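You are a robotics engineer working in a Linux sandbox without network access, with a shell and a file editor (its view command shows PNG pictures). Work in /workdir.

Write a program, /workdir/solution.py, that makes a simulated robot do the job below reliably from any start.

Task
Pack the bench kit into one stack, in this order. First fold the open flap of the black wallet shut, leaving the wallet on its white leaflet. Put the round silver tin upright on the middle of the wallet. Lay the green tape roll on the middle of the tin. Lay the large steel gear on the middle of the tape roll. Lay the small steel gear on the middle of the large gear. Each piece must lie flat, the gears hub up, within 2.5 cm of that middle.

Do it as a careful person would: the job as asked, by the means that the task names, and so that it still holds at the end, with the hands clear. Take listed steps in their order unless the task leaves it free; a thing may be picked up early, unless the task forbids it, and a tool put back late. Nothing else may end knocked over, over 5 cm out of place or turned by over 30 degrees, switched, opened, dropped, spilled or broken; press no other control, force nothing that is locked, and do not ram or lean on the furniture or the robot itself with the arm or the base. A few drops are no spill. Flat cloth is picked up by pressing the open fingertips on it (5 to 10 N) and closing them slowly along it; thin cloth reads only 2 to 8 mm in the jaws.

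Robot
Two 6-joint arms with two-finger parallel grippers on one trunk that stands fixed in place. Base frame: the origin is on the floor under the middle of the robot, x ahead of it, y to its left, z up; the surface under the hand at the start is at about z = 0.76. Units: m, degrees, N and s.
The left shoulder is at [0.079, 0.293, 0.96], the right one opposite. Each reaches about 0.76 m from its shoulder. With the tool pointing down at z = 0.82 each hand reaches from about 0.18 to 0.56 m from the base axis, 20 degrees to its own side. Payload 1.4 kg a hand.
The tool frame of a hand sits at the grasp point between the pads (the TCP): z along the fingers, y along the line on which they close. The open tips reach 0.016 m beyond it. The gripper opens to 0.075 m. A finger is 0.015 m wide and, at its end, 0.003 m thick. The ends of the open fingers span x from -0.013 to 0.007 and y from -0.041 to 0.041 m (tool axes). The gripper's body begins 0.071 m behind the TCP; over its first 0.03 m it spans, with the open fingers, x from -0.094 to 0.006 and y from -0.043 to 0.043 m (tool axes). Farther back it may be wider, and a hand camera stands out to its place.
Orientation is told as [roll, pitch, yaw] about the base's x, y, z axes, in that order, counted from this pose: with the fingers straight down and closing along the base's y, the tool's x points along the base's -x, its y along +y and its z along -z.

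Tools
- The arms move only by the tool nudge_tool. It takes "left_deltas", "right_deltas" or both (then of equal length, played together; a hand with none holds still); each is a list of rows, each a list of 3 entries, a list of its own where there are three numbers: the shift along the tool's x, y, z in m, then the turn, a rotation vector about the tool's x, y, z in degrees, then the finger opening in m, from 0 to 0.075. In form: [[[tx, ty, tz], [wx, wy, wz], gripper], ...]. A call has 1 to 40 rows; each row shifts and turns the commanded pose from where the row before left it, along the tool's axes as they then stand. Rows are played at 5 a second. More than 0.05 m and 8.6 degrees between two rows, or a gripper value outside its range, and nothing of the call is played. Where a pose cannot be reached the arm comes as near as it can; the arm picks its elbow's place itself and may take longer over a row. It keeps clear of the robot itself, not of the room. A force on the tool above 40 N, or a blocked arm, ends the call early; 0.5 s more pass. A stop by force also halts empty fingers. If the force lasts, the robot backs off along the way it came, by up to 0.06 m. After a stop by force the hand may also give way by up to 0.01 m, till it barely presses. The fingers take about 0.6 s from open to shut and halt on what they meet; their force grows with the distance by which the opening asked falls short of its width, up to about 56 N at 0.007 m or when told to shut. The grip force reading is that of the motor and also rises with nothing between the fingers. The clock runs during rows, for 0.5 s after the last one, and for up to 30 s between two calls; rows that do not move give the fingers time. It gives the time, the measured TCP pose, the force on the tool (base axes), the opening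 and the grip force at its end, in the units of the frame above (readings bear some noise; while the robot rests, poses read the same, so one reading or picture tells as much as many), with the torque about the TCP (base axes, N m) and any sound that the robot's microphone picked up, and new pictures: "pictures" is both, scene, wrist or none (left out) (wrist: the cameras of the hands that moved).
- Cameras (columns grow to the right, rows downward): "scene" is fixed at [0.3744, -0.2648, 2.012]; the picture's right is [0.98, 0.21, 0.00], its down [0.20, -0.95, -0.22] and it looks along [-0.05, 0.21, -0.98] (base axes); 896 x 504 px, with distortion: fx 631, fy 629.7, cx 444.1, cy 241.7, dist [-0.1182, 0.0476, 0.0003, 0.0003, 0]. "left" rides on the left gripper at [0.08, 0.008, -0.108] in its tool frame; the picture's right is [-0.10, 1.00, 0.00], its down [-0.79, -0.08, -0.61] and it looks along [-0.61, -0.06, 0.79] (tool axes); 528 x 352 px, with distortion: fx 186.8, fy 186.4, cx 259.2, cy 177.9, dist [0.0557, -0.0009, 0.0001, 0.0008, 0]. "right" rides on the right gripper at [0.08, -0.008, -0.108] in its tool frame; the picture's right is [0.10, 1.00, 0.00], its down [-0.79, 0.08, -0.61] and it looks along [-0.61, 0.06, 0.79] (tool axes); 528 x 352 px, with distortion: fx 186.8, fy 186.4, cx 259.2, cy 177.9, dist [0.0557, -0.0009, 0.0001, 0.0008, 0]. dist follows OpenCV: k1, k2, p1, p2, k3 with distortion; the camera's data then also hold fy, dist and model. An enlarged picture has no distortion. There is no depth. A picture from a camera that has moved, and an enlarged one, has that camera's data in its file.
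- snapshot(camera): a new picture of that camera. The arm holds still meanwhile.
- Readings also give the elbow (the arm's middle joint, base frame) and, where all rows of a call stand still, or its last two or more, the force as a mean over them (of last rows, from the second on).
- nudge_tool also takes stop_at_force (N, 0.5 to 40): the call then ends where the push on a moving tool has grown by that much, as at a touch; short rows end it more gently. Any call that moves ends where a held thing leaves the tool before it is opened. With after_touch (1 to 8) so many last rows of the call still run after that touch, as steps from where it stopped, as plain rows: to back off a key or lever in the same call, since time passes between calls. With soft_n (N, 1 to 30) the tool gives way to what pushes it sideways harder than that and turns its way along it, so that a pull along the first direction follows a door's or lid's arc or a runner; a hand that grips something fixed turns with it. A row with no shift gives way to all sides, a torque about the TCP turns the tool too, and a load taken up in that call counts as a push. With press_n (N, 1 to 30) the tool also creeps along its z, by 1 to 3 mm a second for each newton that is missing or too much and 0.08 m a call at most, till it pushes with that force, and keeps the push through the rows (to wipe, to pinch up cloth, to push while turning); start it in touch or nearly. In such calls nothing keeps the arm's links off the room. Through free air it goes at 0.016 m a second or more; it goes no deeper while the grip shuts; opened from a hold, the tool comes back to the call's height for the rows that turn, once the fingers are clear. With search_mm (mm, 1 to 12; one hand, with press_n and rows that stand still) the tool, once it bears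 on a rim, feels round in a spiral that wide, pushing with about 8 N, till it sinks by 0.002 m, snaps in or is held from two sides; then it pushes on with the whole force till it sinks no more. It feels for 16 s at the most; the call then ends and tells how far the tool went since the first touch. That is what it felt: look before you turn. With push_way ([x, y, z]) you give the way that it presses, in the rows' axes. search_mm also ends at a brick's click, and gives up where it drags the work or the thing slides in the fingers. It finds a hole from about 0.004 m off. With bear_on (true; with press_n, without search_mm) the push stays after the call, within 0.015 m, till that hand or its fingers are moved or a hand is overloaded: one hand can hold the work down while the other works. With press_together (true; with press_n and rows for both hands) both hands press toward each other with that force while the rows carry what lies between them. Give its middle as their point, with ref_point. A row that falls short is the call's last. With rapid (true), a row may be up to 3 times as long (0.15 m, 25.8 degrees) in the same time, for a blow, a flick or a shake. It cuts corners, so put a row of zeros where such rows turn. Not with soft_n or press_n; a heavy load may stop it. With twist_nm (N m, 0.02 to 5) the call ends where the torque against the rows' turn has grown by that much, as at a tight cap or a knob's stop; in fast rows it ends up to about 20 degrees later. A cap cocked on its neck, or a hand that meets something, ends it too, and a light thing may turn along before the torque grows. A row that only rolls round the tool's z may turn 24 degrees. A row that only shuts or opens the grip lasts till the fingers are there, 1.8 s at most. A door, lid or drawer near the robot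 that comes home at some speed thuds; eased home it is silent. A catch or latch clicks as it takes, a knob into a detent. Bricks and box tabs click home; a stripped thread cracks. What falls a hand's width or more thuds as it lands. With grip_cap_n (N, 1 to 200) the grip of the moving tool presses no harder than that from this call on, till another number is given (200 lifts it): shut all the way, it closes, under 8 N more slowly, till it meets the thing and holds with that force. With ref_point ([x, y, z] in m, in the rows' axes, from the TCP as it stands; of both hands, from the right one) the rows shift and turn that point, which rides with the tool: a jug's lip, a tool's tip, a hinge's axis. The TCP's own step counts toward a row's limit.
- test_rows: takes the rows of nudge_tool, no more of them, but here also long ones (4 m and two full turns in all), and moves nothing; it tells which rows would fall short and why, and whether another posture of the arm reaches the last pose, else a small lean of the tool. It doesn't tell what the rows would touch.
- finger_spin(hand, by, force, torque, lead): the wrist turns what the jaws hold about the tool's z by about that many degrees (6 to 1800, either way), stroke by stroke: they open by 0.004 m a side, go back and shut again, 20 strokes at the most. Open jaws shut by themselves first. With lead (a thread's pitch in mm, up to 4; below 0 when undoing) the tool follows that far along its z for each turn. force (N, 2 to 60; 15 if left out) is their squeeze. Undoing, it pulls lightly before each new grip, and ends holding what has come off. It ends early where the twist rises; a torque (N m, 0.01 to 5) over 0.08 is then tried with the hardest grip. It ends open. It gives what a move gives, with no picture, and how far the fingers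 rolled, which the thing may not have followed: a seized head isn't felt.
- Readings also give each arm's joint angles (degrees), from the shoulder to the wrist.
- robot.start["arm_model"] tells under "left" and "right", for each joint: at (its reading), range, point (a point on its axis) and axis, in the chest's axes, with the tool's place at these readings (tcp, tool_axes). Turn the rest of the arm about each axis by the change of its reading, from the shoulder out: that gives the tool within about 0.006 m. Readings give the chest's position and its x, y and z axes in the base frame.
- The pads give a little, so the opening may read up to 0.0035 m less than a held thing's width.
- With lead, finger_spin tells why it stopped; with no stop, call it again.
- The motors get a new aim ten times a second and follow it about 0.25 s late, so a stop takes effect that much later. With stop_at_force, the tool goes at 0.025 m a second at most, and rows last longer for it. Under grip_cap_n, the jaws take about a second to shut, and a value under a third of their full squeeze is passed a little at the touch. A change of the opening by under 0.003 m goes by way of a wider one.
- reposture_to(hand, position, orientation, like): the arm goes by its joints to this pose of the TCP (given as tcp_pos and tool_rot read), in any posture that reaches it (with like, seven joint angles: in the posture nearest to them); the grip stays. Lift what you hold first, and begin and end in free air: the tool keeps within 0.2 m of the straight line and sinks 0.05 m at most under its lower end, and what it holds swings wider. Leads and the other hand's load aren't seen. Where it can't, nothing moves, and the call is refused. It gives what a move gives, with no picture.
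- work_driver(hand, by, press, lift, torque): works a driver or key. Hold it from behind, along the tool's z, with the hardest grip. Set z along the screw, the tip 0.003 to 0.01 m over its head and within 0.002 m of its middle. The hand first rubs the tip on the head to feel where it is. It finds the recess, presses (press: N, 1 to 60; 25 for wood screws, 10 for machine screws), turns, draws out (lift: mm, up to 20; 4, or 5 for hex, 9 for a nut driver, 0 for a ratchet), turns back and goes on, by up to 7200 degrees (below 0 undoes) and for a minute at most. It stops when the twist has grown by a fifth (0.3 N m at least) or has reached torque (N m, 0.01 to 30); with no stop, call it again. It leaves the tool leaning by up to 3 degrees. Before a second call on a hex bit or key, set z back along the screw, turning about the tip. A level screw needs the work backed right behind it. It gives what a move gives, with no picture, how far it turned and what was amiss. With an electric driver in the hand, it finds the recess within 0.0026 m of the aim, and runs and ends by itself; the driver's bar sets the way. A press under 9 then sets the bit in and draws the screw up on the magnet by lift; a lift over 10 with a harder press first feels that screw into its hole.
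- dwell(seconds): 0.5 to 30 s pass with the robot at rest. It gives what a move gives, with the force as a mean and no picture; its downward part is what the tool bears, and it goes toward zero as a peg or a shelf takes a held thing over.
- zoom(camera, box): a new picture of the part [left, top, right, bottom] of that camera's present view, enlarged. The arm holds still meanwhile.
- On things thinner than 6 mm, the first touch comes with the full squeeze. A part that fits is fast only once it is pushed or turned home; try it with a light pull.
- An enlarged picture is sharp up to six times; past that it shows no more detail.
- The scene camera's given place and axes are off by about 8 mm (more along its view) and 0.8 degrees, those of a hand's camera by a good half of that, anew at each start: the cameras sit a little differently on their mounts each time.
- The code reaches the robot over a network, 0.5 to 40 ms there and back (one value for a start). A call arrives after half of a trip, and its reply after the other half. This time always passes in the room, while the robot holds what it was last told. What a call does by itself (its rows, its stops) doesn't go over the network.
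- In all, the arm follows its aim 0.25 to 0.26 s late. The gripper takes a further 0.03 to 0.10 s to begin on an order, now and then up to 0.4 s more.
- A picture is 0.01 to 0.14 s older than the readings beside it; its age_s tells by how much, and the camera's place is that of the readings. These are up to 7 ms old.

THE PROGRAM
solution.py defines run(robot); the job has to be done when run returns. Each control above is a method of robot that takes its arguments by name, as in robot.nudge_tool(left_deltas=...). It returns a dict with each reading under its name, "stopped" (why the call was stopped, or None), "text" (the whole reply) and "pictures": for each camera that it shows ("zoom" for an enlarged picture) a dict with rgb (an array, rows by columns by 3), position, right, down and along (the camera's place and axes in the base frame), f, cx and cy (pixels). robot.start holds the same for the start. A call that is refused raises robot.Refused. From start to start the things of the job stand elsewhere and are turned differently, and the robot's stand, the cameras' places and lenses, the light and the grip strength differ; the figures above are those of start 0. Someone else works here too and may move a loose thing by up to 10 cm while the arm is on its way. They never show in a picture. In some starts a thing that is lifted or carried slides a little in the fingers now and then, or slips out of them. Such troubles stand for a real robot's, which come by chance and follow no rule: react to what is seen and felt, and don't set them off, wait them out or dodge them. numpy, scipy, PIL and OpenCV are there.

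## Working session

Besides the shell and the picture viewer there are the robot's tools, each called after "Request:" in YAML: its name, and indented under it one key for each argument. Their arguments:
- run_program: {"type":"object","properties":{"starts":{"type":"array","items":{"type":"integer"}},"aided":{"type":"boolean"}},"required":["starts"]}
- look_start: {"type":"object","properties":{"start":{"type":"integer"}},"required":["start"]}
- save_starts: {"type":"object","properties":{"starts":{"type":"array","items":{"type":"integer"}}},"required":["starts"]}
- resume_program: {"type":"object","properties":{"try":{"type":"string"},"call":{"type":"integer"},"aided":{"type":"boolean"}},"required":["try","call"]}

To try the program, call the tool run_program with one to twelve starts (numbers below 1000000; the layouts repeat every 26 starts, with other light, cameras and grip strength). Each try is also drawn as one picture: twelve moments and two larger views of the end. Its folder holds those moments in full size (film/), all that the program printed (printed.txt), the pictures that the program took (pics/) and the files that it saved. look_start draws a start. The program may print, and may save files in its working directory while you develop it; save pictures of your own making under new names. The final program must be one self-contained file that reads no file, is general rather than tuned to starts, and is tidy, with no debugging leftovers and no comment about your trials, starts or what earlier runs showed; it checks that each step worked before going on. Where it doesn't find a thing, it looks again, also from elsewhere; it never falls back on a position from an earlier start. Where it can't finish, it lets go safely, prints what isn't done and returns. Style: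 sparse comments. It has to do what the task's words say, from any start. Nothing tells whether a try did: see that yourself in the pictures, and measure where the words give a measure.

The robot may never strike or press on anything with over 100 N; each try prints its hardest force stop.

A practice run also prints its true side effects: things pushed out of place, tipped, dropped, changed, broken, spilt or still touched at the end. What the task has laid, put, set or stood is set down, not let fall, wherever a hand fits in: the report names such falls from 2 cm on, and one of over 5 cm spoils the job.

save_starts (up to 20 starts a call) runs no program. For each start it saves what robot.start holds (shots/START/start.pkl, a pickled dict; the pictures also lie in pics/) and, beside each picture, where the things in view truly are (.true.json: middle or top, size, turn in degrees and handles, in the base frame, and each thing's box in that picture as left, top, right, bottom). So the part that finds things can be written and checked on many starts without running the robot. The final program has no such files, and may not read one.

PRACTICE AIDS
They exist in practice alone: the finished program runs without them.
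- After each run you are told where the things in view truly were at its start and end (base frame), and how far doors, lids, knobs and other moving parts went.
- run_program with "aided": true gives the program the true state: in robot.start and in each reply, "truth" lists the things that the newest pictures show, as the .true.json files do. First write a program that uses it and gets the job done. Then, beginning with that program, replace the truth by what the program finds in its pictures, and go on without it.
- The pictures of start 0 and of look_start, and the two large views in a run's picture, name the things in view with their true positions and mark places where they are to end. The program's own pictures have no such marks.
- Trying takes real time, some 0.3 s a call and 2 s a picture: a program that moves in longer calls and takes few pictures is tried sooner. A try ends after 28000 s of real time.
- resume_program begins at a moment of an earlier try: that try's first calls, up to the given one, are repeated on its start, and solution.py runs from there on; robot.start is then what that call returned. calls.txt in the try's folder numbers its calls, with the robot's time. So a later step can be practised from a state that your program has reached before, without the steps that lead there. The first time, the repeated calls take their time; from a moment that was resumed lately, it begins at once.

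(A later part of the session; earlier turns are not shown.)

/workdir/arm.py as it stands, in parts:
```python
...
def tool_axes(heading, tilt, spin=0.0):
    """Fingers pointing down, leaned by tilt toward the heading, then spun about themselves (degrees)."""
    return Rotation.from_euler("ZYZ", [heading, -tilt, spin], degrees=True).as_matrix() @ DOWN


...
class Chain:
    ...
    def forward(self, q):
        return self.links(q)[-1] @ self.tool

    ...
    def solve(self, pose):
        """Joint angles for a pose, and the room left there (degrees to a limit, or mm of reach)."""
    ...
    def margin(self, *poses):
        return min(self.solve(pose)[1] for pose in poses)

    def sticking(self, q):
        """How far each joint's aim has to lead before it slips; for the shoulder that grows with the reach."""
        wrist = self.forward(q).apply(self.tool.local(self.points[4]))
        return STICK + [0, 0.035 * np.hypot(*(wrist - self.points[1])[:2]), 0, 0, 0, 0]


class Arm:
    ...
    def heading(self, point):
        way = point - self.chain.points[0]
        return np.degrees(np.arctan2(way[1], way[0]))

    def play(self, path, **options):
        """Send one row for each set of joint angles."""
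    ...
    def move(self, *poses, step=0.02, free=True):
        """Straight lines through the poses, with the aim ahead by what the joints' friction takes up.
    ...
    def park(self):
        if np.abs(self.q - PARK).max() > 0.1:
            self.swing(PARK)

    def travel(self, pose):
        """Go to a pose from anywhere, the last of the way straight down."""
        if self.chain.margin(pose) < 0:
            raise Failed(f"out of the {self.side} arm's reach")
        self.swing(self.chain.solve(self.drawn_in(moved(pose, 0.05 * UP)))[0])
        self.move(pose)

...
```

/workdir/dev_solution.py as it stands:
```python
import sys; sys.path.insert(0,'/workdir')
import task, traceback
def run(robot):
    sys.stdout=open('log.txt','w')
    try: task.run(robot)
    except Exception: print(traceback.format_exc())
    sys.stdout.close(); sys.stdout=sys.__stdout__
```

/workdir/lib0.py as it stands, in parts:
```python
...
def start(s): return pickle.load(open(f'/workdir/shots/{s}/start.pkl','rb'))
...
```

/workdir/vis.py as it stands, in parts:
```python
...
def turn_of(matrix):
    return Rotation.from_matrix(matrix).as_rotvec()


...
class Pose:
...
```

```bash
cd /workdir && cat wal.py; ls runs | tail -20
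```

```text
from vis import *

LENGTH, HALF_WIDTH, THICK = 0.108, 0.044, 0.0095
PIVOT = 0.011
MIDDLE = np.array([-0.055, 0, THICK])


def flap_frame(angle):
    """The flap's frame in the hinge's: x from the hinge to the free edge, z out of the outer face."""
    return Pose([0, 0, 0], turn([0, np.radians(angle), 0]) @ np.diag([-1, -1, 1]))


def slab_rim(corner=0.01):
    a = np.linspace(0, np.pi / 2, 5)
    arc = np.c_[LENGTH - corner + corner * np.sin(a), HALF_WIDTH - corner + corner * np.cos(a), 0 * a]
    half = np.vstack([[0.014, HALF_WIDTH, 0], arc])
    return polyline(np.vstack([half, half[::-1] * [1, -1, 1]]), 0.0015)


def through_slab(points, eye, slack):
    ray = np.where(np.abs(eye - points) < 1e-9, 1e-9, eye - points)
    low, high = np.array([0, -HALF_WIDTH, 0]), np.array([LENGTH, HALF_WIDTH, THICK])
    t0, t1 = (low - slack - points) / ray, (high + slack - points) / ray
    return np.minimum(np.maximum(t0, t1).min(1), 1) > np.maximum(np.minimum(t0, t1).max(1), 0)


class Wallet:
    """The wallet's silhouette in the frame of its hinge, where x points away from the base."""
    rim = slab_rim()
    face = np.array([[r, y, THICK / 2] for r in np.linspace(0.028, 0.098, 10) for y in np.linspace(-0.035, 0.035, 10)])

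    def __init__(self, angle):
        self.angle = angle
        self.bend(0)

    def bend(self, by):
        self.angle = float(np.clip(self.angle + by, 0, 175))
        self.slabs = [Pose([0, 0, -THICK], flap_frame(0).axes), flap_frame(self.angle)]

    @staticmethod
    def swings(points):
        return (points[:, 2] > 0) | (points[:, 0] > 0.005)

    def outline(self, eye):
        parts = []
        for slab, other, slack in ((*self.slabs, 0.0005), (*self.slabs[::-1], -0.0005)):
            local = slab.local(eye)
            facing = (np.cross(UP, self.rim[:, 3:]) * (local - self.rim[:, :3])).sum(1) > 0
            upper = facing != (local[2] > THICK / 2)
            points = slab.apply(self.rim[:, :3] + np.where(upper, THICK - 0.001, 0.001)[:, None] * UP)
            ways = self.rim[:, 3:] @ slab.axes.T * np.sign(local[2] - THICK / 2)
            apart = ~through_slab(other.local(points + 10 * (points - eye)), other.local(eye), slack)
            shown = np.cumsum(np.linalg.norm(np.cross(ways, unit(points - eye)), axis=1))
            parts.append(np.hstack([points, ways])[apart & (np.diff(np.floor(shown), prepend=0) > 0)])
        return np.vstack(parts)


def brightness(view, uv):
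    return np.log(sample(view.rgb, uv).mean(-1) + 8)


def rate_wallet(shape, pose, view, bare):
    """Score a fit by its edges and, if it is bare, its dark inside; the merit also counts the outline's length."""
    _, uv, normal = drawn(shape, pose, view, view)
    keep = view.inside(uv, 6)
    faces = view.project(pose.apply(np.vstack([slab.apply(shape.face) for slab in shape.slabs])))
    faces = faces[view.inside(faces) & bare]
    pose.angle, pose.merit = shape.angle, 0.0
    if keep.sum() < 30:
        pose.score = 0.0
        return pose
    step = normal[keep] * max(2.0, 0.002 / view.pixel(pose.pos))
    inner, outer = (brightness(view, uv[keep] + k * step) for k in (1, -1))
    pale = (brightness(view, faces) > np.percentile(outer, 75) - 0.3).mean() if len(faces) else 0.0
    pose.score = (pose.score + np.clip((outer - inner) / 0.4, -1, 1).mean()) / 2 - pale
    pose.merit = max(pose.score - 0.45, 0.01 * pose.score) * keep.sum() / 160
    return pose


def unshadowed(view, guess):
    """The view with the brown shadows on the bench lightened, so that they do not pass for grey leather."""
    colour = blur(np.log(view.rgb + np.float32(6)), 1.4)
    warmth = colour[..., 0] - colour[..., 2]
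    uv = view.project(guess.apply(Wallet(0).slabs[0].apply(Wallet.face)))
    uv = uv[view.inside(uv)]
    if len(uv) < 20:
        return view
    light = sample(colour.mean(2), uv)
    own = np.median(sample(warmth, uv)[light <= np.median(light)])
    view = copy(view)
    lift = np.clip((warmth - own - 0.055) / 0.12, 0, 1)[..., None]
    view.rgb = (view.rgb + lift * np.maximum(3 * np.exp(light.min()) + 20 - view.rgb, 0)).clip(0, 255).astype(np.uint8)
    view.edges = edge_field(view.rgb)
    return view


def fit_wallet(view, guess, angles, within, spread, keep=4):
    """The hinge pose near a guess, with the flap's angle, that explains the most outline.

    A single angle is taken as known, and things may then lie on the wallet.
    """
    bare = len(angles) > 1
    view, spread = (unshadowed(view, guess), spread) if bare else (view, spread[:6])
    sight, level = unit(guess.pos - view.pos), spread[2] < 0.003
    plan = Plan(view, guess.pos, within + (0.14 if level else 0.18), 0.0015, UP if level else -sight)
    field = blur(plan.edges(), 1.0)
    cells = np.dstack(np.meshgrid(*[np.arange(len(field)) * plan.step] * 2))
    found = []
    for angle, roll, depth in product(angles, (0, -0.07, 0.07), (0,) if level else (0, -0.014, 0.014)):
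        shape, pose = Wallet(angle), Pose(guess.pos + depth * plan.normal, turn(roll * plan.normal) @ guess.axes)
        fit, first = match_map(shape, pose, plan, field)
        fit[np.linalg.norm(first + cells, axis=2) > within] = 0
        length = view.inside(drawn(shape, pose, view, view)[1]).sum()
        for value, cell in peaks(fit, 1 if level and len(angles) > 3 else 3, 3):
            pos = pose.pos + (first + cell * plan.step) @ plan.basis / plan.scale(pose.pos)
            pan = righting(sight, unit(pos - view.pos)) * (0 if level else 0.7)
            found.append((value * length ** 0.7, angle, Pose(pos, turn(pan) @ pose.axes)))
    found.sort(key=lambda item: -item[0])
    starts = found[:keep]
    for group in range(6):
        starts += [item for item in found[keep:] if item[1] // 30 == group][:1 + keep // 10]
    fits = [rate_wallet(Wallet(0), Pose(guess.pos, guess.axes), view, bare)] * (not starts)
    for _, angle, pose in starts:
        shape = Wallet(angle)
        pose = refine(shape, pose, view, guess, spread, (5, 4, 3, 2.5, 2, 1.5, 1.2, 1, 0.8))
        fits.append(rate_wallet(shape, pose, view, bare))
    return max(fits, key=lambda pose: pose.merit)


def paperiness(rgb, view):
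    """From 0 to 1: how much a colour is bluer than the wooden bench without being much darker."""
    colour = np.log((rgb + 8.0) / view.tint).astype(np.float32)
    return np.clip(np.minimum((colour[..., 2] - colour[..., 0]) / 0.14, (colour[..., 0] + 0.45) / 0.2), 0, 1)


def wallet_guesses(view, count=6):
    """Hinge poses of the wallet-sized dark patches with a paper-white surround, all ways round."""
    plan = Plan(view, np.array([0.5, 0.0, TABLE + PIVOT]), 0.66, 0.003)
    paper = paperiness(plan.rgb, view)
    light = np.log(np.where(plan.valid, plan.rgb.mean(2) + 8, view.tint.mean())).astype(np.float32)
    x, y = np.meshgrid(*[np.arange(-28, 29) * plan.step] * 2)
    fits, yaws = [], np.radians(np.arange(0, 180, 7.5))
    for yaw in yaws:
        along, across = x * np.cos(yaw) + y * np.sin(yaw), y * np.cos(yaw) - x * np.sin(yaw)
        inner = (np.abs(along) < 0.053) & (np.abs(across) < 0.042)
        rim = (np.abs(along) < 0.063) & (np.abs(across) < 0.053) & ~inner
        inner, rim = (mask / np.float32(mask.sum()) for mask in (inner, rim))
        fits.append(np.clip(cv2.filter2D(light, -1, rim - inner), 0, 0.8) * (0.2 + cv2.filter2D(paper, -1, rim)))
    best, guesses = np.argmax(fits, 0), []
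    for _, cell in peaks(np.max(fits, 0), count, 8):
        for yaw in yaws[best[cell[1], cell[0]]] + np.arange(4) * np.pi / 2:
            axes = turn(yaw * UP)
            guesses.append(Pose(np.r_[plan.origin + cell * plan.step, TABLE + PIVOT] + 0.053 * axes[:, 0], axes))
    return guesses


def on_paper(pose, view):
    """How much the ground beside the base looks like the leaflet, which stands well out on one side."""
    strips = np.array([[[x, y, -0.009] for x in np.arange(-0.1, -0.015, 0.003)] for y in (0.051, 0.062, 0.072, 0.082)])
    sides = [paperiness(sample(view.rgb, view.project(pose.apply(strips * [1, side, 1]))), view) for side in (-1, 1)]
    return float(np.mean([side[0] for side in sides]) + max(side[1:].mean() for side in sides)) / 2
022_start20
023_start1
023_start20
024_start1
024_start20
025_start0
025_start11
025_start17
025_start2
025_start4
025_start5
025_start7
025_start8
026_start17
026_start2
027_start0
027_start17
027_start2
027_start7
028_start0
```

```bash
cd /workdir && cat runs/028_start0/log.txt 2>/dev/null | head -120; ls runs/028_start0; grep -n "PLAN small" -A75 runs/027_start0/log.txt | cut -c1-170 | head -110
```

```text
turned 30
         move [-0.9  0.8  0.4] [ 0.3 -0.2 -0.1]  lag [-0.2   0.75  0.23 -0.43] lead [-0.2   0.53  0.34 -0.2 ] room 46
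         move [0.1 1.2 0.7] [ 0.3 -0.6 -0.3]  lag [ 0.    0.8   0.28 -0.53] lead [-0.18  0.53  0.34 -0.2 ] room 41
         move [-0.5 -0.   1.2] [ 0.4 -0.6 -0.7]  lag [ 0.18  0.84  0.48 -0.89] lead [ 0.2   0.53  0.34 -0.2 ] room 40
         move [1.3 0.4 0.6] [ 0.  -0.7 -0.9]  lag [ 0.07 -0.24 -0.36  0.1 ] lead [-0.2  -0.53 -0.34  0.2 ] room 43
turned 0
         move [-1.8  1.1  1.2] [ 0.6 -1.  -1.2]  lag [-0.24  1.39 -0.05 -0.58] lead [-0.2   0.52  0.34 -0.2 ] room 44
         move [-0.7  0.7  1. ] [ 0.8 -1.2 -1.5]  lag [-0.13  1.3   0.07 -0.71] lead [-0.2   0.52  0.34 -0.2 ] room 39
         move [-1.2  1.1 -0.1] [ 1.1 -1.6 -1.5]  lag [-0.12  1.35 -0.27 -0.42] lead [-0.19  0.52  0.34 -0.2 ] room 37
         move [0.1 0.6 1. ] [ 1.1 -1.8 -1.8]  lag [ 0.03  0.52 -0.9   0.02] lead [-0.2  -0.52 -0.34  0.2 ] room 40
         move [ 0.2  1.  -3.3] [-0.1 -0.3  1. ]  lag [-0.23  0.34  0.87 -0.38] lead [-0.2   0.99  0.34 -0.2 ] room 17
         move [-2.6 -1.3 -5.6] [0.7 0.1 2.2]  lag [-0.24  0.66 -0.3  -0.03] lead [-0.2   0.99  0.34 -0.2 ] room 26
         move [-0.4 -0.8  1.1] [0.7 0.1 2.2] c lag [-0.23 -0.95  0.14 -0.33] lead [-0.2  -0.98  0.34 -0.2 ] room 30
         move [-0.5 -0.3  1.9] [0.7 0.1 2.2] c lag [-0.23 -0.86  0.11 -0.3 ] lead [-0.2  -0.98  0.34 -0.2 ] room 31
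         move [0.4 0.3 2.9] [0.7 0.1 2.2] c lag [-0.24 -1.02  0.61 -0.53] lead [-0.2  -0.98  0.34 -0.2 ] room 31
         move [0. 0. 3.] [0.7 0.1 2.2] c lag [-0.23 -0.83  0.36 -0.43] lead [-0.2  -0.94  0.34 -0.2 ] room 31
         move [-0.7  0.   1.1] [0.7 0.1 2.2] c lag [-0.26 -0.57 -0.26  0.09] lead [-0.2  -0.79  0.34 -0.2 ] room 31
time: 55.8
left_tcp_pos: [0.1739, 0.6205, 1.0138]
left_tool_rot: [0.0, -21.1, 69.9]
left_force: [-1.3, -2.8, -2.4]
left_moment: [0.01, 0.0, 0.0]
left_gripper_width: 0.075
left_gripper_force: 0.1
left_joint angles: [-70.5, 5.3, 0.0, 91.5, 62.1, 89.8, -0.6]
left_elbow: [0.075, 0.3421, 1.223]
right_tcp_pos: [0.1769, -0.6182, 1.0126]
right_tool_rot: [-0.2, -21.2, -69.8]
right_force: [1.0, -1.7, 0.9]
right_moment: [0.0, 0.0, -0.03]
right_gripper_width: 0.075
right_gripper_force: 0.1
right_joint angles: [-69.7, 4.9, 0.0, 92.1, 61.8, 90.3, 0.1]
right_elbow: [0.075, -0.34, 1.2231]
chest position: [-0.0001, 0.0001, 0.96]
chest axes: [[1.0, 0.0, 0.0], [0.0, 1.0, 0.0], [0.0, 0.0, 1.0]]
lag [-0.311  0.072 -0.099  0.236 -0.231 -0.093]
         move [-2.1  0.  -5.2] [ 0.6 -0.   1.2]  lag [-0.32  1.15 -0.99  0.57] lead [-0.2   0.99  0.34 -0.2 ] room 17
         move [-2.2 -0.3 -4.2] [1.3 0.1 2.4]  lag [-0.33  0.8  -0.31 -0.06] lead [-0.2   0.99  0.34 -0.2 ] room 26
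         move [0.1 0.5 0.4] [1.3 0.1 2.4] c lag [-0.28 -1.27  0.53 -0.51] lead [-0.2  -0.99  0.34 -0.2 ] room 29
         move [0.1 0.4 4. ] [1.3 0.1 2.4] c lag [-0.08 -0.79  0.38 -0.54] lead [ 0.02 -0.99  0.34 -0.2 ] room 29
         move [-0.2  0.3  3. ] [1.3 0.1 2.4] c lag [-0.26 -0.65  0.04 -0.26] lead [-0.16 -0.91  0.34 -0.2 ] room 29
         move [ 0.7 -0.6  2.9] [1.3 0.1 2.4] c lag [-0.17 -0.51 -0.03 -0.1 ] lead [-0.19 -0.78  0.34 -0.2 ] room 29
         move [-0.5 -0.1  2.6] [1.3 0.1 2.4] c lag [-0.25  0.68 -0.04 -0.29] lead [-0.2   0.41  0.34 -0.2 ] room 29
every row is in reach
right hand would fall short: row 1 (row 1: the arm is stretched; short by 0.279 m and 0.0 degrees; no clear posture reaches the last pose from here)
calls.txt
film
film.png
log.txt
pics
printed.txt
solution.py
226:PLAN small gear right 30.0 30 30
227-         move [0.8 0.2 3.3] [2.6 1.9 1.8] 
228-see small gear 0.749 off [-11.1  -6.    2.9] lean [1.2 1. ]
229-         move [-0.5 -0.5  2.2] [2.7 2.  1.2] 
230-see small gear 0.836 off [-3.1  1.2  0.6] lean [1.1 1.3]
231-         move [ 0.2 -1.  -0.2] [2.6 2.4 1.2] 
232-         move [-0.4  0.6  1. ] [2.8 2.2 0.9] 
233-         move [ 0.8 -0.7  1. ] [2.8 2.2 0.9] c
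234-      lower 9.0(1.0) 1.0(1.0) [ 0.8 -0.7]
235-at grip [ 0.8 -0.7  1. ] [ 0.4 -0.1  1.6]
236-gripped 38.4
237-         move [ 0.2 -2.1 -1. ] [2.7 2.8 1.2] 
238-         move [-0.6  1.2 -5.7] [2.9 2.4 2.4] 
239-see small gear 0.705 off [1. 0. 1.] lean [-0.615  0.861]
240-see large gear 0.751 off [-10.1  -5.3   1.1] lean [ 1.4 -0.4]
241-place 0 miss [ -7.4  -6.  -43. ] tip [ 2.  -1.3]
242-         move [-3.  -1.  -8.8] [3.8 2.7 3.6] 
243-see small gear 0.811 off [-0.645 -0.239  0.369] lean [0.9 1.4]
244-see large gear 0.789 off [ 0.223 -0.035 -0.468] lean [1.7 0.2]
245-place 1 miss [ 4.7  1.3 -4.8] tip [ 0.8 -1.2]
246-         move [0.5 0.7 5.7] [3.8 2.7 3.6] c
247-see small gear 0.794 off [-0.097 -0.151  0.234] lean [1.5 0.2]
248-see large gear 0.763 off [ 0.192 -0.3    0.762] lean [1.7 0.4]
249-place 2 miss [-0.6 -1.  -7.3] tip [0.235 0.22 ]
250-         move [0.2 1.5 6. ] [3.8 2.7 3.6] c
251-see small gear 0.799 off [ 0.1  0.1 -1. ] lean [1.4 0.1]
252-see large gear 0.772 off [ 0.4  1.  -1.9] lean [1.7 0.1]
253-place 3 miss [ 0.1 -0.6 -9. ] tip [0.317 0.011]
254-         move [-0.1 -0.5  2.9] [3.8 2.7 3.6] c
255-see small gear 0.795 off [-0.118  0.273  0.707] lean [1.5 0.1]
256-see large gear 0.765 off [-0.5 -0.8  2. ] lean [1.8 0.2]
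257-place 4 miss [-0.2 -0.6 -3.6] tip [0.256 0.078]
258-         move [-1.5 -0.2  2.6] [3.8 2.7 3.6] c
259-see small gear 0.805 off [ 0.375 -0.048 -0.144] lean [1.2 0.6]
260-see large gear 0.781 off [ 0.22   0.012 -0.36 ] lean [1.7 0.3]
261-place 5 miss [ 1.5  0.4 -4.7] tip [ 0.49  -0.306]
262-         move [ 0.9 -0.1  4.5] [3.8 2.7 3.6] c
263-see small gear 0.788 off [-0.112  0.004 -0.09 ] lean [1.5 0.1]
264-see large gear 0.749 off [-0.138  0.103  0.104] lean [1.8 0.2]
265-place 6 miss [-1.1  0.1 -6.4] tip [0.254 0.107]
266-         move [-0.9  1.4  4.1] [3.8 2.7 3.6] c
267-see small gear 0.799 off [0.028 0.062 0.357] lean [1.4 0.3]
268-see large gear 0.751 off [-1.3  2.2  0.1] lean [1.8 0.3]
269-place 7 miss [-0.3  0.8 -6.4] tip [0.437 0.08 ]
270-         move [1.  0.7 4.9] [3.8 2.7 3.6] c
271-see small gear 0.782 off [ 0.043 -0.096  0.069] lean [ 1.5 -0. ]
272-see large gear 0.759 off [-0.256  0.193  0.032] lean [1.8 0.3]
273-place 8 miss [-1.4 -0.5 -7. ] tip [0.321 0.354]
274-         move [0.5 2.3 5.1] [3.8 2.7 3.6] c
275-see small gear 0.801 off [ 0.045 -0.356  0.09 ] lean [ 1.4 -0. ]
276-see large gear 0.761 off [ 0.111 -0.215  0.3  ] lean [1.7 0.5]
277-place 9 miss [-0.3 -2.1 -6.9] tip [0.247 0.473]
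278-         move [1.5 0.5 6.4] [3.8 2.7 3.6] c
279-see small gear 0.791 off [ 0.004  0.175 -0.309] lean [1.6 0. ]
280-see large gear 0.763 off [ 1.5 -1.6 -0.3] lean [1.7 0.3]
281-place 10 miss [-0.2 -2.3 -8.3] tip [0.16  0.264]
282-         move [0.9 1.3 6.4] [3.8 2.7 3.6] c
283-see small gear 0.794 off [-0.489 -0.109 -0.097] lean [1.4 0.1]
284-see large gear 0.758 off [-0.1 -1.1 -0.3] lean [1.8 0.3]
285-place 11 miss [-0.4 -2.3 -8.6] tip [0.401 0.186]
286-         move [0.7 1.8 6.6] [3.8 2.7 3.6] c
287-see small gear 0.79 off [0.096 0.128 0.048] lean [1.5 0.1]
288-see large gear 0.746 off [-0.03   0.309  0.211] lean [1.8 0.3]
289-         move [-0.5  1.5  3.7] [3.9 2.3 2.5] 
290-         move [-0.8 -1.6 -1.9] [4.  2.8 3.1] 
291-         move [ 1.  -1.4 -0.5] [3.7 3.2 3.2] 
292-         move [-0.6  0.2 -0.7] [3.9 3.1 3.4] 
293-         move [ 0.5 -1.2 -0.4] [3.9 3.1 3.4] c
294-      lower 17.6(-0.5) 7.3(-0.7) -0.4(-0.4) [ 0.5 -1.2]
295-         move [-0.1 -1.2  0.4] [3.9 3.1 3.4] c
296-         move [2.8 3.6 5.5] [3.  2.  2.2] 
297-FAILED the small gear could not be lined up with the stack
298-scene wallet 0.994 [0.564 0.036 0.771] yaw 92.3 angle 0.0
299-stacked? small gear 0.502 [-3.7 -7.4 62.5]
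300-stacked? large gear 0.873 [-1.2 -4.  46.7]
301-      on green tape roll 0.856 [-0.9 -2.  16.9]
--
303:PLAN small gear right 30.0 30 30
304-         move [1.4 1.1 0.8] [2.6 1.7 2. ] 
305-see small gear 0.76 off [-11.4  -6.    2.7] lean [1.1 0.9]
306-         move [ 0.9  0.4 -0.1] [2.3 1.6 2. ] 
307-see small gear 0.828 off [-3.1  0.9  1.1] lean [1.1 1.3]
308-         move [1.1 0.5 0.7] [2.  1.4 1.8] 
309-         move [-0.6  0.2  1.5] [2.2 1.4 1.4] 
310-         move [-0.8 -0.7  1.5] [2.2 1.4 1.4] c
311-      lower 9.5(1.5) 1.5(1.5) [-0.8 -0.7]
312-at grip [-0.8 -0.7  1.5] [0.6 0.5 1.9]
313-gripped 38.4
314-         move [-1.6 -0.4 -0.8] [2.7 1.5 1.6] 
315-         move [-1.6 -0.8 -6.4] [3.2 1.8 2.8] 
316-see small gear 0.696 off [0.976 0.145 0.801] lean [-0.2  1.2]
317-see large gear 0.756 off [-9.9 -6.   1.1] lean [ 1.3 -0.4]
318-place 0 miss [ -6.   -4.8 -41.7] tip [ 1.5 -1.6]
319-         move [-2.  -0.5 -7.8] [3.8 1.9 4. ] 
320-see small gear 0.817 off [-0.632 -0.287  0.442] lean [1.  1.1]
321-see large gear 0.786 off [0.028 0.426 0.057] lean [1.6 0.2]
322-place 1 miss [ 3.4  1.2 -5.4] tip [ 0.562 -0.929]
323-         move [-1.2  2.5  4.6] [3.8 1.9 4. ] c
324-see small gear 0.796 off [ 0.23  -0.116  0.136] lean [1.3 0.2]
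325-see large gear 0.758 off [-0.5  2.3  0.6] lean [1.7 0.2]
326-place 2 miss [ 0.3 -0.2 -6.3] tip [0.343 0.066]
327-         move [1.3 0.9 4.5] [3.8 1.9 4. ] c
328-see small gear 0.795 off [-0.564 -0.036 -0.036] lean [ 1.5 -0.2]
329-see large gear 0.746 off [-1.2  0.  -0.5] lean [1.8 0.3]
330-place 3 miss [-2.1 -0.9 -7. ] tip [0.225 0.435]
331-         move [1.7 1.6 6. ] [3.8 1.9 4. ] c
332-see small gear 0.788 off [ 0.561  0.253 -0.125] lean [ 1.4 -0.1]
333-see large gear 0.744 off [ 0.59  0.33 -0.  ] lean [1.8 0.3]
334-place 4 miss [-1.7 -1.5 -7.9] tip [0.384 0.36 ]
335-         move [ 2.5 -0.2  7.1] [3.8 1.9 4. ] c
```

```bash
cd /workdir && cat > solution.py <<'EOF'
import sys; sys.path.insert(0,'/workdir')
import traceback
from task import *
np.set_printoptions(suppress=True, linewidth=200)
def jac(arm, q):
    p0 = arm.chain.forward(q)
    cols=[]
    for e in np.eye(6):
        p = arm.chain.forward(q+1e-4*e)
        cols.append(np.r_[p.pos-p0.pos, turn_of(p.axes@p0.axes.T)]/1e-4)
    return np.array(cols).T
def nudge(arm, by, variant):
    q=arm.q; J=jac(arm,q); lag=arm.aim-q; band=arm.chain.sticking(q)
    if variant in 'CD':
        keep=[0,2,3]
        dq=np.zeros(6); dq[keep]=np.linalg.solve(J[:3,keep],by)
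    else:
        dq=np.linalg.solve(J,np.r_[by,0,0,0])
    if variant in 'AC': lo,hi=-band,band
    else: lo,hi=np.minimum(-band,lag),np.maximum(band,lag)
    lead=np.clip(lag+9*dq,lo,hi)
    if variant in 'CD': lead[[1,4,5]]=lag[[1,4,5]]
    n=max(1,int(np.ceil(np.linalg.norm(by)/0.004)))
    path=[q+lead+dq*(i+1)/n for i in range(n)]
    if abs(lead-lag)[1]>0.006: path.insert(0,q+lead)
    arm.play(path)
    return dq,lead
def main(robot):
    import io, contextlib
    arms=[Arm(robot,'left'),Arm(robot,'right')]
    for a in arms: a.park()
    for arm in arms:
        s=1 if arm.side=='left' else -1
        for k,(x,y,tilt) in enumerate([(0.555,0.03,30),(0.6,-0.03,42),(0.45,0.1,24)]):
            seat=np.array([x,y*s,0.87])
            axes=tool_axes(arm.heading(seat),tilt)
            print('==',arm.side,seat,tilt,'room',round(arm.chain.margin(Pose(seat,axes))))
            with contextlib.redirect_stdout(io.StringIO()):
                if k==0: arm.travel(Pose(seat+0.05*UP,axes))
            for variant in 'ABCD':
                with contextlib.redirect_stdout(io.StringIO()):
                    arm.bias[:]=0
                    arm.move(Pose(seat+[0.008,0.005,0.045],axes),free=False)
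                    arm.move(Pose(seat+0.015*UP,axes),step=0.01,free=False)
                out=[np.round((arm.pose.pos-seat-0.015*UP)*1e3,1)]
                a0=arm.pose.axes
                for target in (seat, seat, seat+[0.003,0,0], seat+[0,0.002,-0.003]):
                    dq,lead=nudge(arm,target-arm.pose.pos,variant)
                    out.append(np.round((arm.pose.pos-target)*1e3,1))
                    print('      .',variant,'dq',np.round(np.degrees(dq[:4]),2),'lead',np.round(np.degrees(lead[:4]),2),'lag',np.round(np.degrees((arm.aim-arm.q)[:4]),2))
                print(variant,*out,'turn %.1f'%np.degrees(np.linalg.norm(turn_of(arm.pose.axes@a0.T))),flush=True)
        with contextlib.redirect_stdout(io.StringIO()):
            arm.park()
def run(robot):
    sys.stdout=open('log.txt','w')
    try: main(robot)
    except Exception: print(traceback.format_exc())
    sys.stdout.close(); sys.stdout=sys.__stdout__
EOF
```

```text
(no output)
```

Request:
run_program:
  starts: [0]

```text
start 0: the program ran to its end; ended at 205 s after 152 calls; force stops 0; side effects: none; picture: runs/029_start0/film.png
truly, at the start (base frame, m): wallet flap middle [0.555, 0.08, 0.791], turned to 149.8 degrees (shut 0.0, open 175.0); grease tin middle [0.43, 0.15, 0.773], turned -90.0 degrees; wallet middle [0.545, -0.023, 0.767], turned 85.0 degrees; insulating tape middle [0.321, -0.056, 0.769], turned 116.0 degrees; grease tin lid middle [0.43, 0.15, 0.784], turned -90.0 degrees; large spur gear middle [0.478, -0.168, 0.768], turned -59.0 degrees; small spur gear middle [0.28, 0.112, 0.768], turned -52.0 degrees; tester power key middle [0.564, -0.25, 0.814], slid to -0.0 (shut 0.0, open 0.002); tester run key middle [0.564, -0.281, 0.814], slid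 to -0.0 (shut 0.0, open 0.002); motor lead middle [0.567, 0.206, 0.766]; five-way motor plug middle [0.562, 0.234, 0.764], turned -13.0 degrees; tester speed dial middle [0.595, -0.26, 0.821], turned to 0.0 degrees (shut 0.0, open 120.0); pinion middle [0.593, 0.171, 0.79], turned to -0.0 degrees (shut 0.0, open 360.0); tester ohm key middle [0.564, -0.312, 0.814], slid to -0.0 (shut 0.0, open 0.002); parts leaflet middle [0.529, -0.025, 0.762], its own corners [[0.593, -0.113, 0.76], [0.596, -0.102, 0.761], [0.443, -0.077, 0.763], [0.439, -0.087, 0.76]], 52% lying open; hollow-ended pulley middle [0.588, 0.249, 0.79], turned to 0.0 degrees (shut 0.0, open 360.0)
truly, at the end (base frame, m): wallet flap middle [0.555, 0.08, 0.791], turned to 149.8 degrees (shut 0.0, open 175.0); grease tin middle [0.43, 0.15, 0.773], turned -90.0 degrees; wallet middle [0.545, -0.023, 0.767], turned 85.0 degrees; insulating tape middle [0.321, -0.056, 0.769], turned 116.0 degrees; grease tin lid middle [0.43, 0.15, 0.784], turned -90.0 degrees; large spur gear middle [0.478, -0.168, 0.768], turned -59.0 degrees; small spur gear middle [0.28, 0.112, 0.768], turned -52.0 degrees; measuring jug middle [0.39, -0.53, 0.858], turned -90.0 degrees
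truly, parts that move: wallet flap turns from 0 (shut) to 175 (open) degrees: 149.8 at the start, 149.8 to 149.8 on the way, 149.8 at the end; tester power key slides from 0 (shut) to 2 (open) mm: -0 at the start, -0 to -0 on the way, -0 at the end; tester run key slides from 0 (shut) to 2 (open) mm: -0 at the start, -0 to -0 on the way, -0 at the end; tester speed dial turns from 0 (shut) to 120 (open) degrees: 0 at the start, 0 to 0 on the way, 0 at the end; pinion turns from 0 (shut) to 360 (open) degrees: -0 at the start, -0 to -0 on the way, -0 at the end; tester ohm key slides from 0 (shut) to 2 (open) mm: -0 at the start, -0 to -0 on the way, -0 at the end; hollow-ended pulley turns from 0 (shut) to 360 (open) degrees: 0 at the start, 0 to 0 on the way, 0 at the end; tester direction knob turns from 0 (shut) to 60 (open) degrees: 0 at the start, 0 to 0 on the way, 0 at the end
```

```bash
cd /workdir && cp dev_solution.py solution.py; grep -v "^      \." runs/029_start0/log.txt | cut -c1-170; grep "^      \." runs/029_start0/log.txt | head -32
```

```text
== left [0.555 0.03  0.87 ] 30 room 24
A [ 0.8 -0.4  1.4] [ 0.4 -0.8  4. ] [1.9 1.  4.1] [-1.1 -1.1 -0.8] [0.3 0.1 1.3] turn 0.3
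B [-0.6  0.3  2. ] [-1.5  0.5 -1.2] [-0.5  1.6 -3. ] [ 1.   0.1 -0.5] [-0.7 -0.9  0.8] turn 0.7
C [ 0.2 -0.9  1.8] [1.  1.9 7.4] [-0.8  0.1  2.6] [-1.6  2.1  0.4] [-1.5 -1.2  0.7] turn 0.7
D [-0.7 -0.5  2.2] [1.2 0.8 5. ] [-1.6 -0.5 -3.2] [0.7 0.2 0.3] [-1.1  0.7 -0.3] turn 0.7
== left [ 0.6  -0.03  0.87] 42 room 12
A [ 0.5 -0.3  1.9] [-0.3 -0.7  3.4] [0.9 1.  3. ] [-1.6  0.6 -1.2] [ 0.2 -0.3 -0.1] turn 0.3
B [-0.3 -0.5  0.6] [0.5 1.3 3.3] [-0.8 -0.7 -2.7] [ 0.5  0.2 -2.2] [-0.6 -1.2  2.2] turn 0.4
C [-2.6 -0.5 -4.3] [ 1.6  0.1 12.7] [-0.6 -0.6  2.3] [0.8 0.1 4.8] [-0.3 -2.5  3.3] turn 1.3
D [-2.2  0.4 -4.8] [ 3.5 -1.  12.1] [-1.  -0.4 -2.8] [ 4.2 -0.2 10. ] [-5.8  1.6 -5.3] turn 0.4
== left [0.45 0.1  0.87] 24 room 56
A [-0.2 -0.6  0.2] [ 0.2  1.1 -0.1] [-0.7  0.  -0.8] [ 0.   0.3 -0.8] [0.6 0.2 1. ] turn 0.5
B [-0.6  0.   1. ] [ 0.   0.3 -1.4] [-1.3  0.2  0.4] [-0.6  0.1 -0.1] [0.2 0.1 2.2] turn 0.7
C [-0.2  0.   1.4] [-0.4  0.1 -0.6] [0.  1.  0.4] [0.2 1.7 0.9] [-0.9 -1.4  1.2] turn 1.0
D [-0.7  0.3  1.2] [-1.6  0.9 -2.8] [ 0.  -0.3  2. ] [ 2.3 -0.5  2.5] [-0.7 -1.  -1.1] turn 1.0
== right [ 0.555 -0.03   0.87 ] 30 room 23
A [-0.6  0.1  1.7] [-2.4 -0.5 -3.9] [-1.7 -0.7 -4.5] [-1.5  0.  -4.1] [-0.1  0.5  2.6] turn 1.0
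B [-0.7  1.1 -0.2] [-0.8 -0.3 -2.4] [-1.5 -1.  -3. ] [-0.6 -0.3 -1.2] [-0.6 -0.6 -0.2] turn 0.8
C [-1.5  0.  -0.2] [-1.7 -0.7  0.6] [-1.6 -1.   0.7] [-1.7  0.  -1.7] [-0.9  1.  -0.3] turn 1.0
D [-1.1  1.9 -0.2] [-0.9 -0.9  1.3] [-0.8  0.9  1.4] [-1.  -0.3  0.4] [1.3 1.2 1. ] turn 1.5
== right [0.6  0.03 0.87] 42 room 12
A [ 0.5 -0.7 -0.9] [-0.7  1.   2. ] [-1.  -1.  -3.7] [-1.4 -0.5 -5.9] [-0.3  0.7 -0.9] turn 0.8
B [ 0.4 -0.6  0.6] [-1.9  0.4 -0.5] [ 0.3  0.2 -1.5] [-1.2  0.  -4.4] [-2.  -0.9 -1.9] turn 1.3
C [-0.2  1.9  1.4] [-0.5 -0.8  3.6] [-1.9  0.9 -0.8] [-1.6 -0.6 -0.7] [-0.7  0.2 -0.4] turn 0.5
D [1.3 0.8 2. ] [-1.9 -0.2  5.2] [0.9 0.2 5.8] [-0.8 -0.4 -2.9] [-2.1 -0.6 -3.1] turn 0.2
== right [ 0.45 -0.1   0.87] 24 room 56
A [-1.4  1.3 -0.2] [-1.4  1.  -1.3] [-2.2  0.3 -3.4] [-1.5  1.4 -2.2] [0.4 1.8 1.3] turn 1.1
B [-1.1  0.3  0.5] [ 0.2  0.1 -1.2] [-0.2  0.  -0.5] [-2.5 -0.4 -2.5] [1.8 1.3 0.5] turn 0.3
C [-0.4  1.1  0.2] [ 0.  -0.1  2. ] [0.2 0.5 0.7] [-1.   0.4  0.9] [-0.5  1.1  1.3] turn 2.0
D [ 0.5  1.  -0.1] [-0.8 -0.2  1.8] [0.6 0.7 1.4] [-1.9  0.4 -0.9] [0.  0.9 0.1] turn 2.1
      . A dq [ 0.   -0.25  4.19 -3.93] lead [ 0.2  -1.    0.34 -0.2 ] lag [ 0.14 -0.96  1.07 -0.67]
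      . A dq [-0.06 -0.15  1.19 -1.04] lead [-0.2  -1.    0.34 -0.2 ] lag [ 0.01 -1.17  1.56 -1.15]
      . A dq [ 0.04  0.56 -0.1  -0.46] lead [ 0.2   1.    0.34 -0.2 ] lag [ 0.01  1.12 -0.06  0.08]
      . A dq [-0.2  -0.97  2.29 -1.32] lead [-0.2  -1.    0.34 -0.2 ] lag [-0.15 -1.31  1.26 -1.02]
      . B dq [-0.    0.36  3.21 -3.57] lead [ 0.16  1.    0.34 -0.2 ] lag [ 0.13  0.93  0.28 -0.38]
      . B dq [-0.03  0.46 -1.13  0.66] lead [-0.15  1.   -0.34  0.2 ] lag [-0.03  0.8  -0.52  0.18]
      . B dq [-0.03  1.17 -2.84  1.67] lead [-0.2   1.   -0.52  0.2 ] lag [-0.15  0.65  0.02  0.01]
      . B dq [ 0.03 -1.51  3.37 -1.86] lead [ 0.08 -1.01  0.34 -0.2 ] lag [-0.03 -0.87  0.24 -0.14]
      . C dq [-0.07  0.    3.78 -3.66] lead [-0.2  -1.35  0.34 -0.2 ] lag [ 0.02 -0.69  0.65 -0.65]
      . C dq [ 0.22  0.    1.72 -1.84] lead [ 0.2  -0.69  0.34 -0.2 ] lag [ 0.21 -0.44  0.47 -0.6 ]
      . C dq [-0.18  0.    0.9  -1.82] lead [-0.2  -0.44  0.34 -0.2 ] lag [-0.16 -0.32  0.39 -0.89]
      . C dq [ 0.08  0.    0.7  -0.48] lead [ 0.2  -0.32  0.34 -0.2 ] lag [ 0.01 -0.16  0.24 -0.33]
      . D dq [-0.08  0.    3.96 -4.11] lead [-0.2  -0.86  0.58 -0.58] lag [-0.11 -0.71  1.33 -1.14]
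      . D dq [ 0.13  0.    1.11 -1.02] lead [ 0.2  -0.71  1.33 -1.14] lag [ 0.09 -0.6   0.43 -0.46]
      . D dq [-0.27  0.   -0.43 -0.47] lead [-0.2  -0.6  -0.34 -0.46] lag [-0.13 -0.76  0.02 -0.66]
      . D dq [0.02 0.   0.41 0.58] lead [ 0.04 -0.76  0.34  0.2 ] lag [ 0.05 -0.5  -0.17  0.35]
      . A dq [ 0.   -0.65  5.08 -4.44] lead [ 0.2  -1.07  0.34 -0.2 ] lag [ 0.14 -1.42  1.78 -1.29]
      . A dq [-0.08 -0.02  0.82 -0.79] lead [-0.2  -1.07  0.34 -0.2 ] lag [-0.06 -0.69  0.14 -0.08]
      . A dq [-0.02  1.03 -1.29  0.26] lead [-0.2   1.07 -0.34  0.2 ] lag [-0.23  1.31 -0.92  0.24]
      . A dq [-0.05 -0.82  1.99 -1.17] lead [-0.2  -1.07  0.34 -0.2 ] lag [-0.19 -1.54  1.32 -0.91]
      . B dq [-0.06 -0.38  4.28 -3.9 ] lead [-0.2  -1.65  1.74 -1.32] lag [-0.07 -1.29  1.66 -1.29]
      . B dq [ 0.14  0.13  0.49 -0.63] lead [ 0.2  -0.1   1.66 -1.29] lag [ 0.08 -0.01  0.87 -0.6 ]
      . B dq [-0.27  1.18 -2.88  1.7 ] lead [-0.2   1.07 -0.34  0.2 ] lag [-0.16  0.83 -0.37  0.47]
      . B dq [ 0.03 -1.83  3.72 -1.89] lead [ 0.1  -1.08  0.34 -0.2 ] lag [-0.01 -1.04  0.74 -0.53]
      . C dq [-0.16  0.    2.64 -3.05] lead [-0.2  -1.88  0.34 -0.2 ] lag [-0.17 -0.97  0.97 -0.75]
      . C dq [ 0.08  0.    2.67 -2.24] lead [ 0.2  -0.97  0.34 -0.2 ] lag [ 0.07 -0.78  0.45 -0.37]
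      . C dq [-0.22  0.    0.92 -1.71] lead [-0.2  -0.78  0.34 -0.2 ] lag [-0.15 -0.69  1.13 -0.87]
      . C dq [ 0.03  0.    1.17 -0.03] lead [ 0.13 -0.69  0.34 -0.2 ] lag [-0.11 -0.74  1.06 -0.62]
      . D dq [-0.07  0.    2.55 -3.01] lead [-0.2  -1.81  1.16 -1.29] lag [-0.1  -1.31  2.28 -1.56]
      . D dq [ 0.09  0.    2.22 -1.19] lead [ 0.2  -1.31  2.28 -1.56] lag [ 0.13 -0.97  0.91 -0.41]
      . D dq [-0.22  0.   -0.19 -0.68] lead [-0.2  -0.97 -0.34 -0.41] lag [-0.05 -0.91  1.28 -1.06]
      . D dq [0.16 0.   1.87 0.17] lead [ 0.2  -0.91  1.28  0.2 ] lag [ 0.05 -0.43 -0.31  0.15]
```

```bash
cd /workdir && grep -n "PLAN small" -A22 runs/027_start2/log.txt | cut -c1-200 | head -90; tail -30 runs/027_start2/calls.txt | cut -c1-220
```

```text
175:PLAN small gear left 0.0 24 24
176-         move [-0.6 -0.9  3. ] [ 2.7 -3.   1.6] 
177-see small gear 0.767 off [ 9.9 11.1 -0.7] lean [ 1.7 -0.9]
178-         move [-0.1  0.9  2.3] [ 2.7 -3.3  0.9] 
179-   poor 0.0
180-see small gear 0.178 off [-13.3  -0.6   3.3] lean [-12.9   0.9]
181-FAILED the small gear has moved
182-scene wallet 0.77 [ 0.529 -0.073  0.771] yaw -62.4 angle 0.0
183-stacked? small gear 0.468 [-10.5   1.   62.3]
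184-stacked? large gear 0.706 [-3.8  8.4 45.8]
185-      on green tape roll 0.923 [-2.4 -0.3 21.3]
186-found small gear [0.283 0.083 0.759] 0.572
187:PLAN small gear left 30.0 24 24
188-         move [-0.6 -0.2  1.7] [ 2.9 -3.2  0.4] 
189-see small gear 0.754 off [10.7  9.6  1. ] lean [ 1.2 -1.1]
190-         move [-0.2  0.9  1.1] [ 2.9 -3.5  0.1] 
191-see small gear 0.819 off [-1.1  0.7  0.4] lean [ 1.5 -0.9]
192-         move [ 0.9  0.1 14.5] [ 2.6 -3.5 -1.1] 
193-      stall 22.5(14.5) [0.9 0.1]
194-at grip [ 0.9  0.1 22.5] [-0.1 -1.1  2.5]
195-gripped 0.0
196-         move [ 2.6  0.3 13.8] [ 2.6 -3.5 -1.1] c
197-FAILED the small gear is not properly in the fingers
198-scene wallet 0.767 [ 0.529 -0.073  0.771] yaw -62.4 angle 0.0
199-stacked? small gear 0.453 [-10.4   1.   62.3]
200-stacked? large gear 0.699 [-3.8  8.4 45.8]
201-      on green tape roll 0.92 [-2.4 -0.3 21.3]
202-found small gear [0.283 0.083 0.76 ] 0.582
203:PLAN small gear left 30.0 24 24
204-         move [ 0.9  0.8 15.2] [ 2.4 -3.7 -2.3] 
205-see small gear 0.782 off [10.6 10.   0.7] lean [ 1.2 -1.1]
206-         move [ 2.   1.7 12.9] [ 1.8 -4.  -3.5] 
207-         move [ 1.4  0.6 12.1] [ 1.4 -4.  -4. ] 
208-see small gear 0.836 off [-1.8 -0.6  0.7] lean [ 1.5 -0.9]
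209-         move [-1.7  3.8  8.7] [ 1.9 -4.  -4. ] 
210-         move [ 0.7  1.3 11. ] [ 1.7 -4.  -4. ] 
211-         move [ 0.1  1.6 12.3] [ 1.6 -4.  -4. ] 
212-      stall 35.1(11.0) 31.5(0.4) 23.8(12.3) [0.1 1.6]
213-at grip [ 0.1  1.6 23.8] [-0.1  1.2  1.3]
214-gripped 0.0
215-         move [ 1.1  0.4 12. ] [ 1.6 -4.  -4. ] c
216-FAILED the small gear is not properly in the fingers
217-Traceback (most recent call last):
218-  File "/workdir/task.py", line 335, in stack
219-    Carry(self.eyes, piece, self.eyes.find(piece) if stray is None else stray, seat).run()
220-    ~~~~~~~~~~~~~~~~~~~~~~~~~~~~~~~~~~~~~~~~~~~~~~~~~~~~~~~~~~~~~~~~~~~~~~~~~~~~~~~~~~~~^^
221-  File "/workdir/task.py", line 159, in run
222-    self.pick()
223-    ~~~~~~~~~^^
224-  File "/workdir/task.py", line 209, in pick
225-    self.check_grip()
173 297.1 s nudge_tool
174 297.2 s zoom
175 307.2 s nudge_tool
176 307.2 s snapshot
177 307.9 s zoom
178 308.3 s zoom
179 316.0 s nudge_tool
180 317.1 s nudge_tool
181 317.1 s zoom
182 319.2 s nudge_tool
183 319.2 s zoom
184 320.2 s nudge_tool
185 323.0 s nudge_tool
186 324.7 s nudge_tool
187 331.6 s nudge_tool
188 331.6 s snapshot
189 332.2 s zoom
190 332.7 s zoom
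191 340.6 s nudge_tool
192 341.9 s nudge_tool
193 341.9 s zoom
194 344.1 s nudge_tool
195 345.2 s nudge_tool
196 345.2 s zoom
197 346.2 s nudge_tool
198 347.7 s nudge_tool
199 348.4 s nudge_tool
200 349.9 s nudge_tool
201 352.6 s nudge_tool
202 354.5 s nudge_tool
```

```bash
cd /workdir && cat > solution.py <<'EOF'
def run(robot):
    print(robot.start["stopped"]); print(robot.start["text"])
EOF
```

```text
(no output)
```

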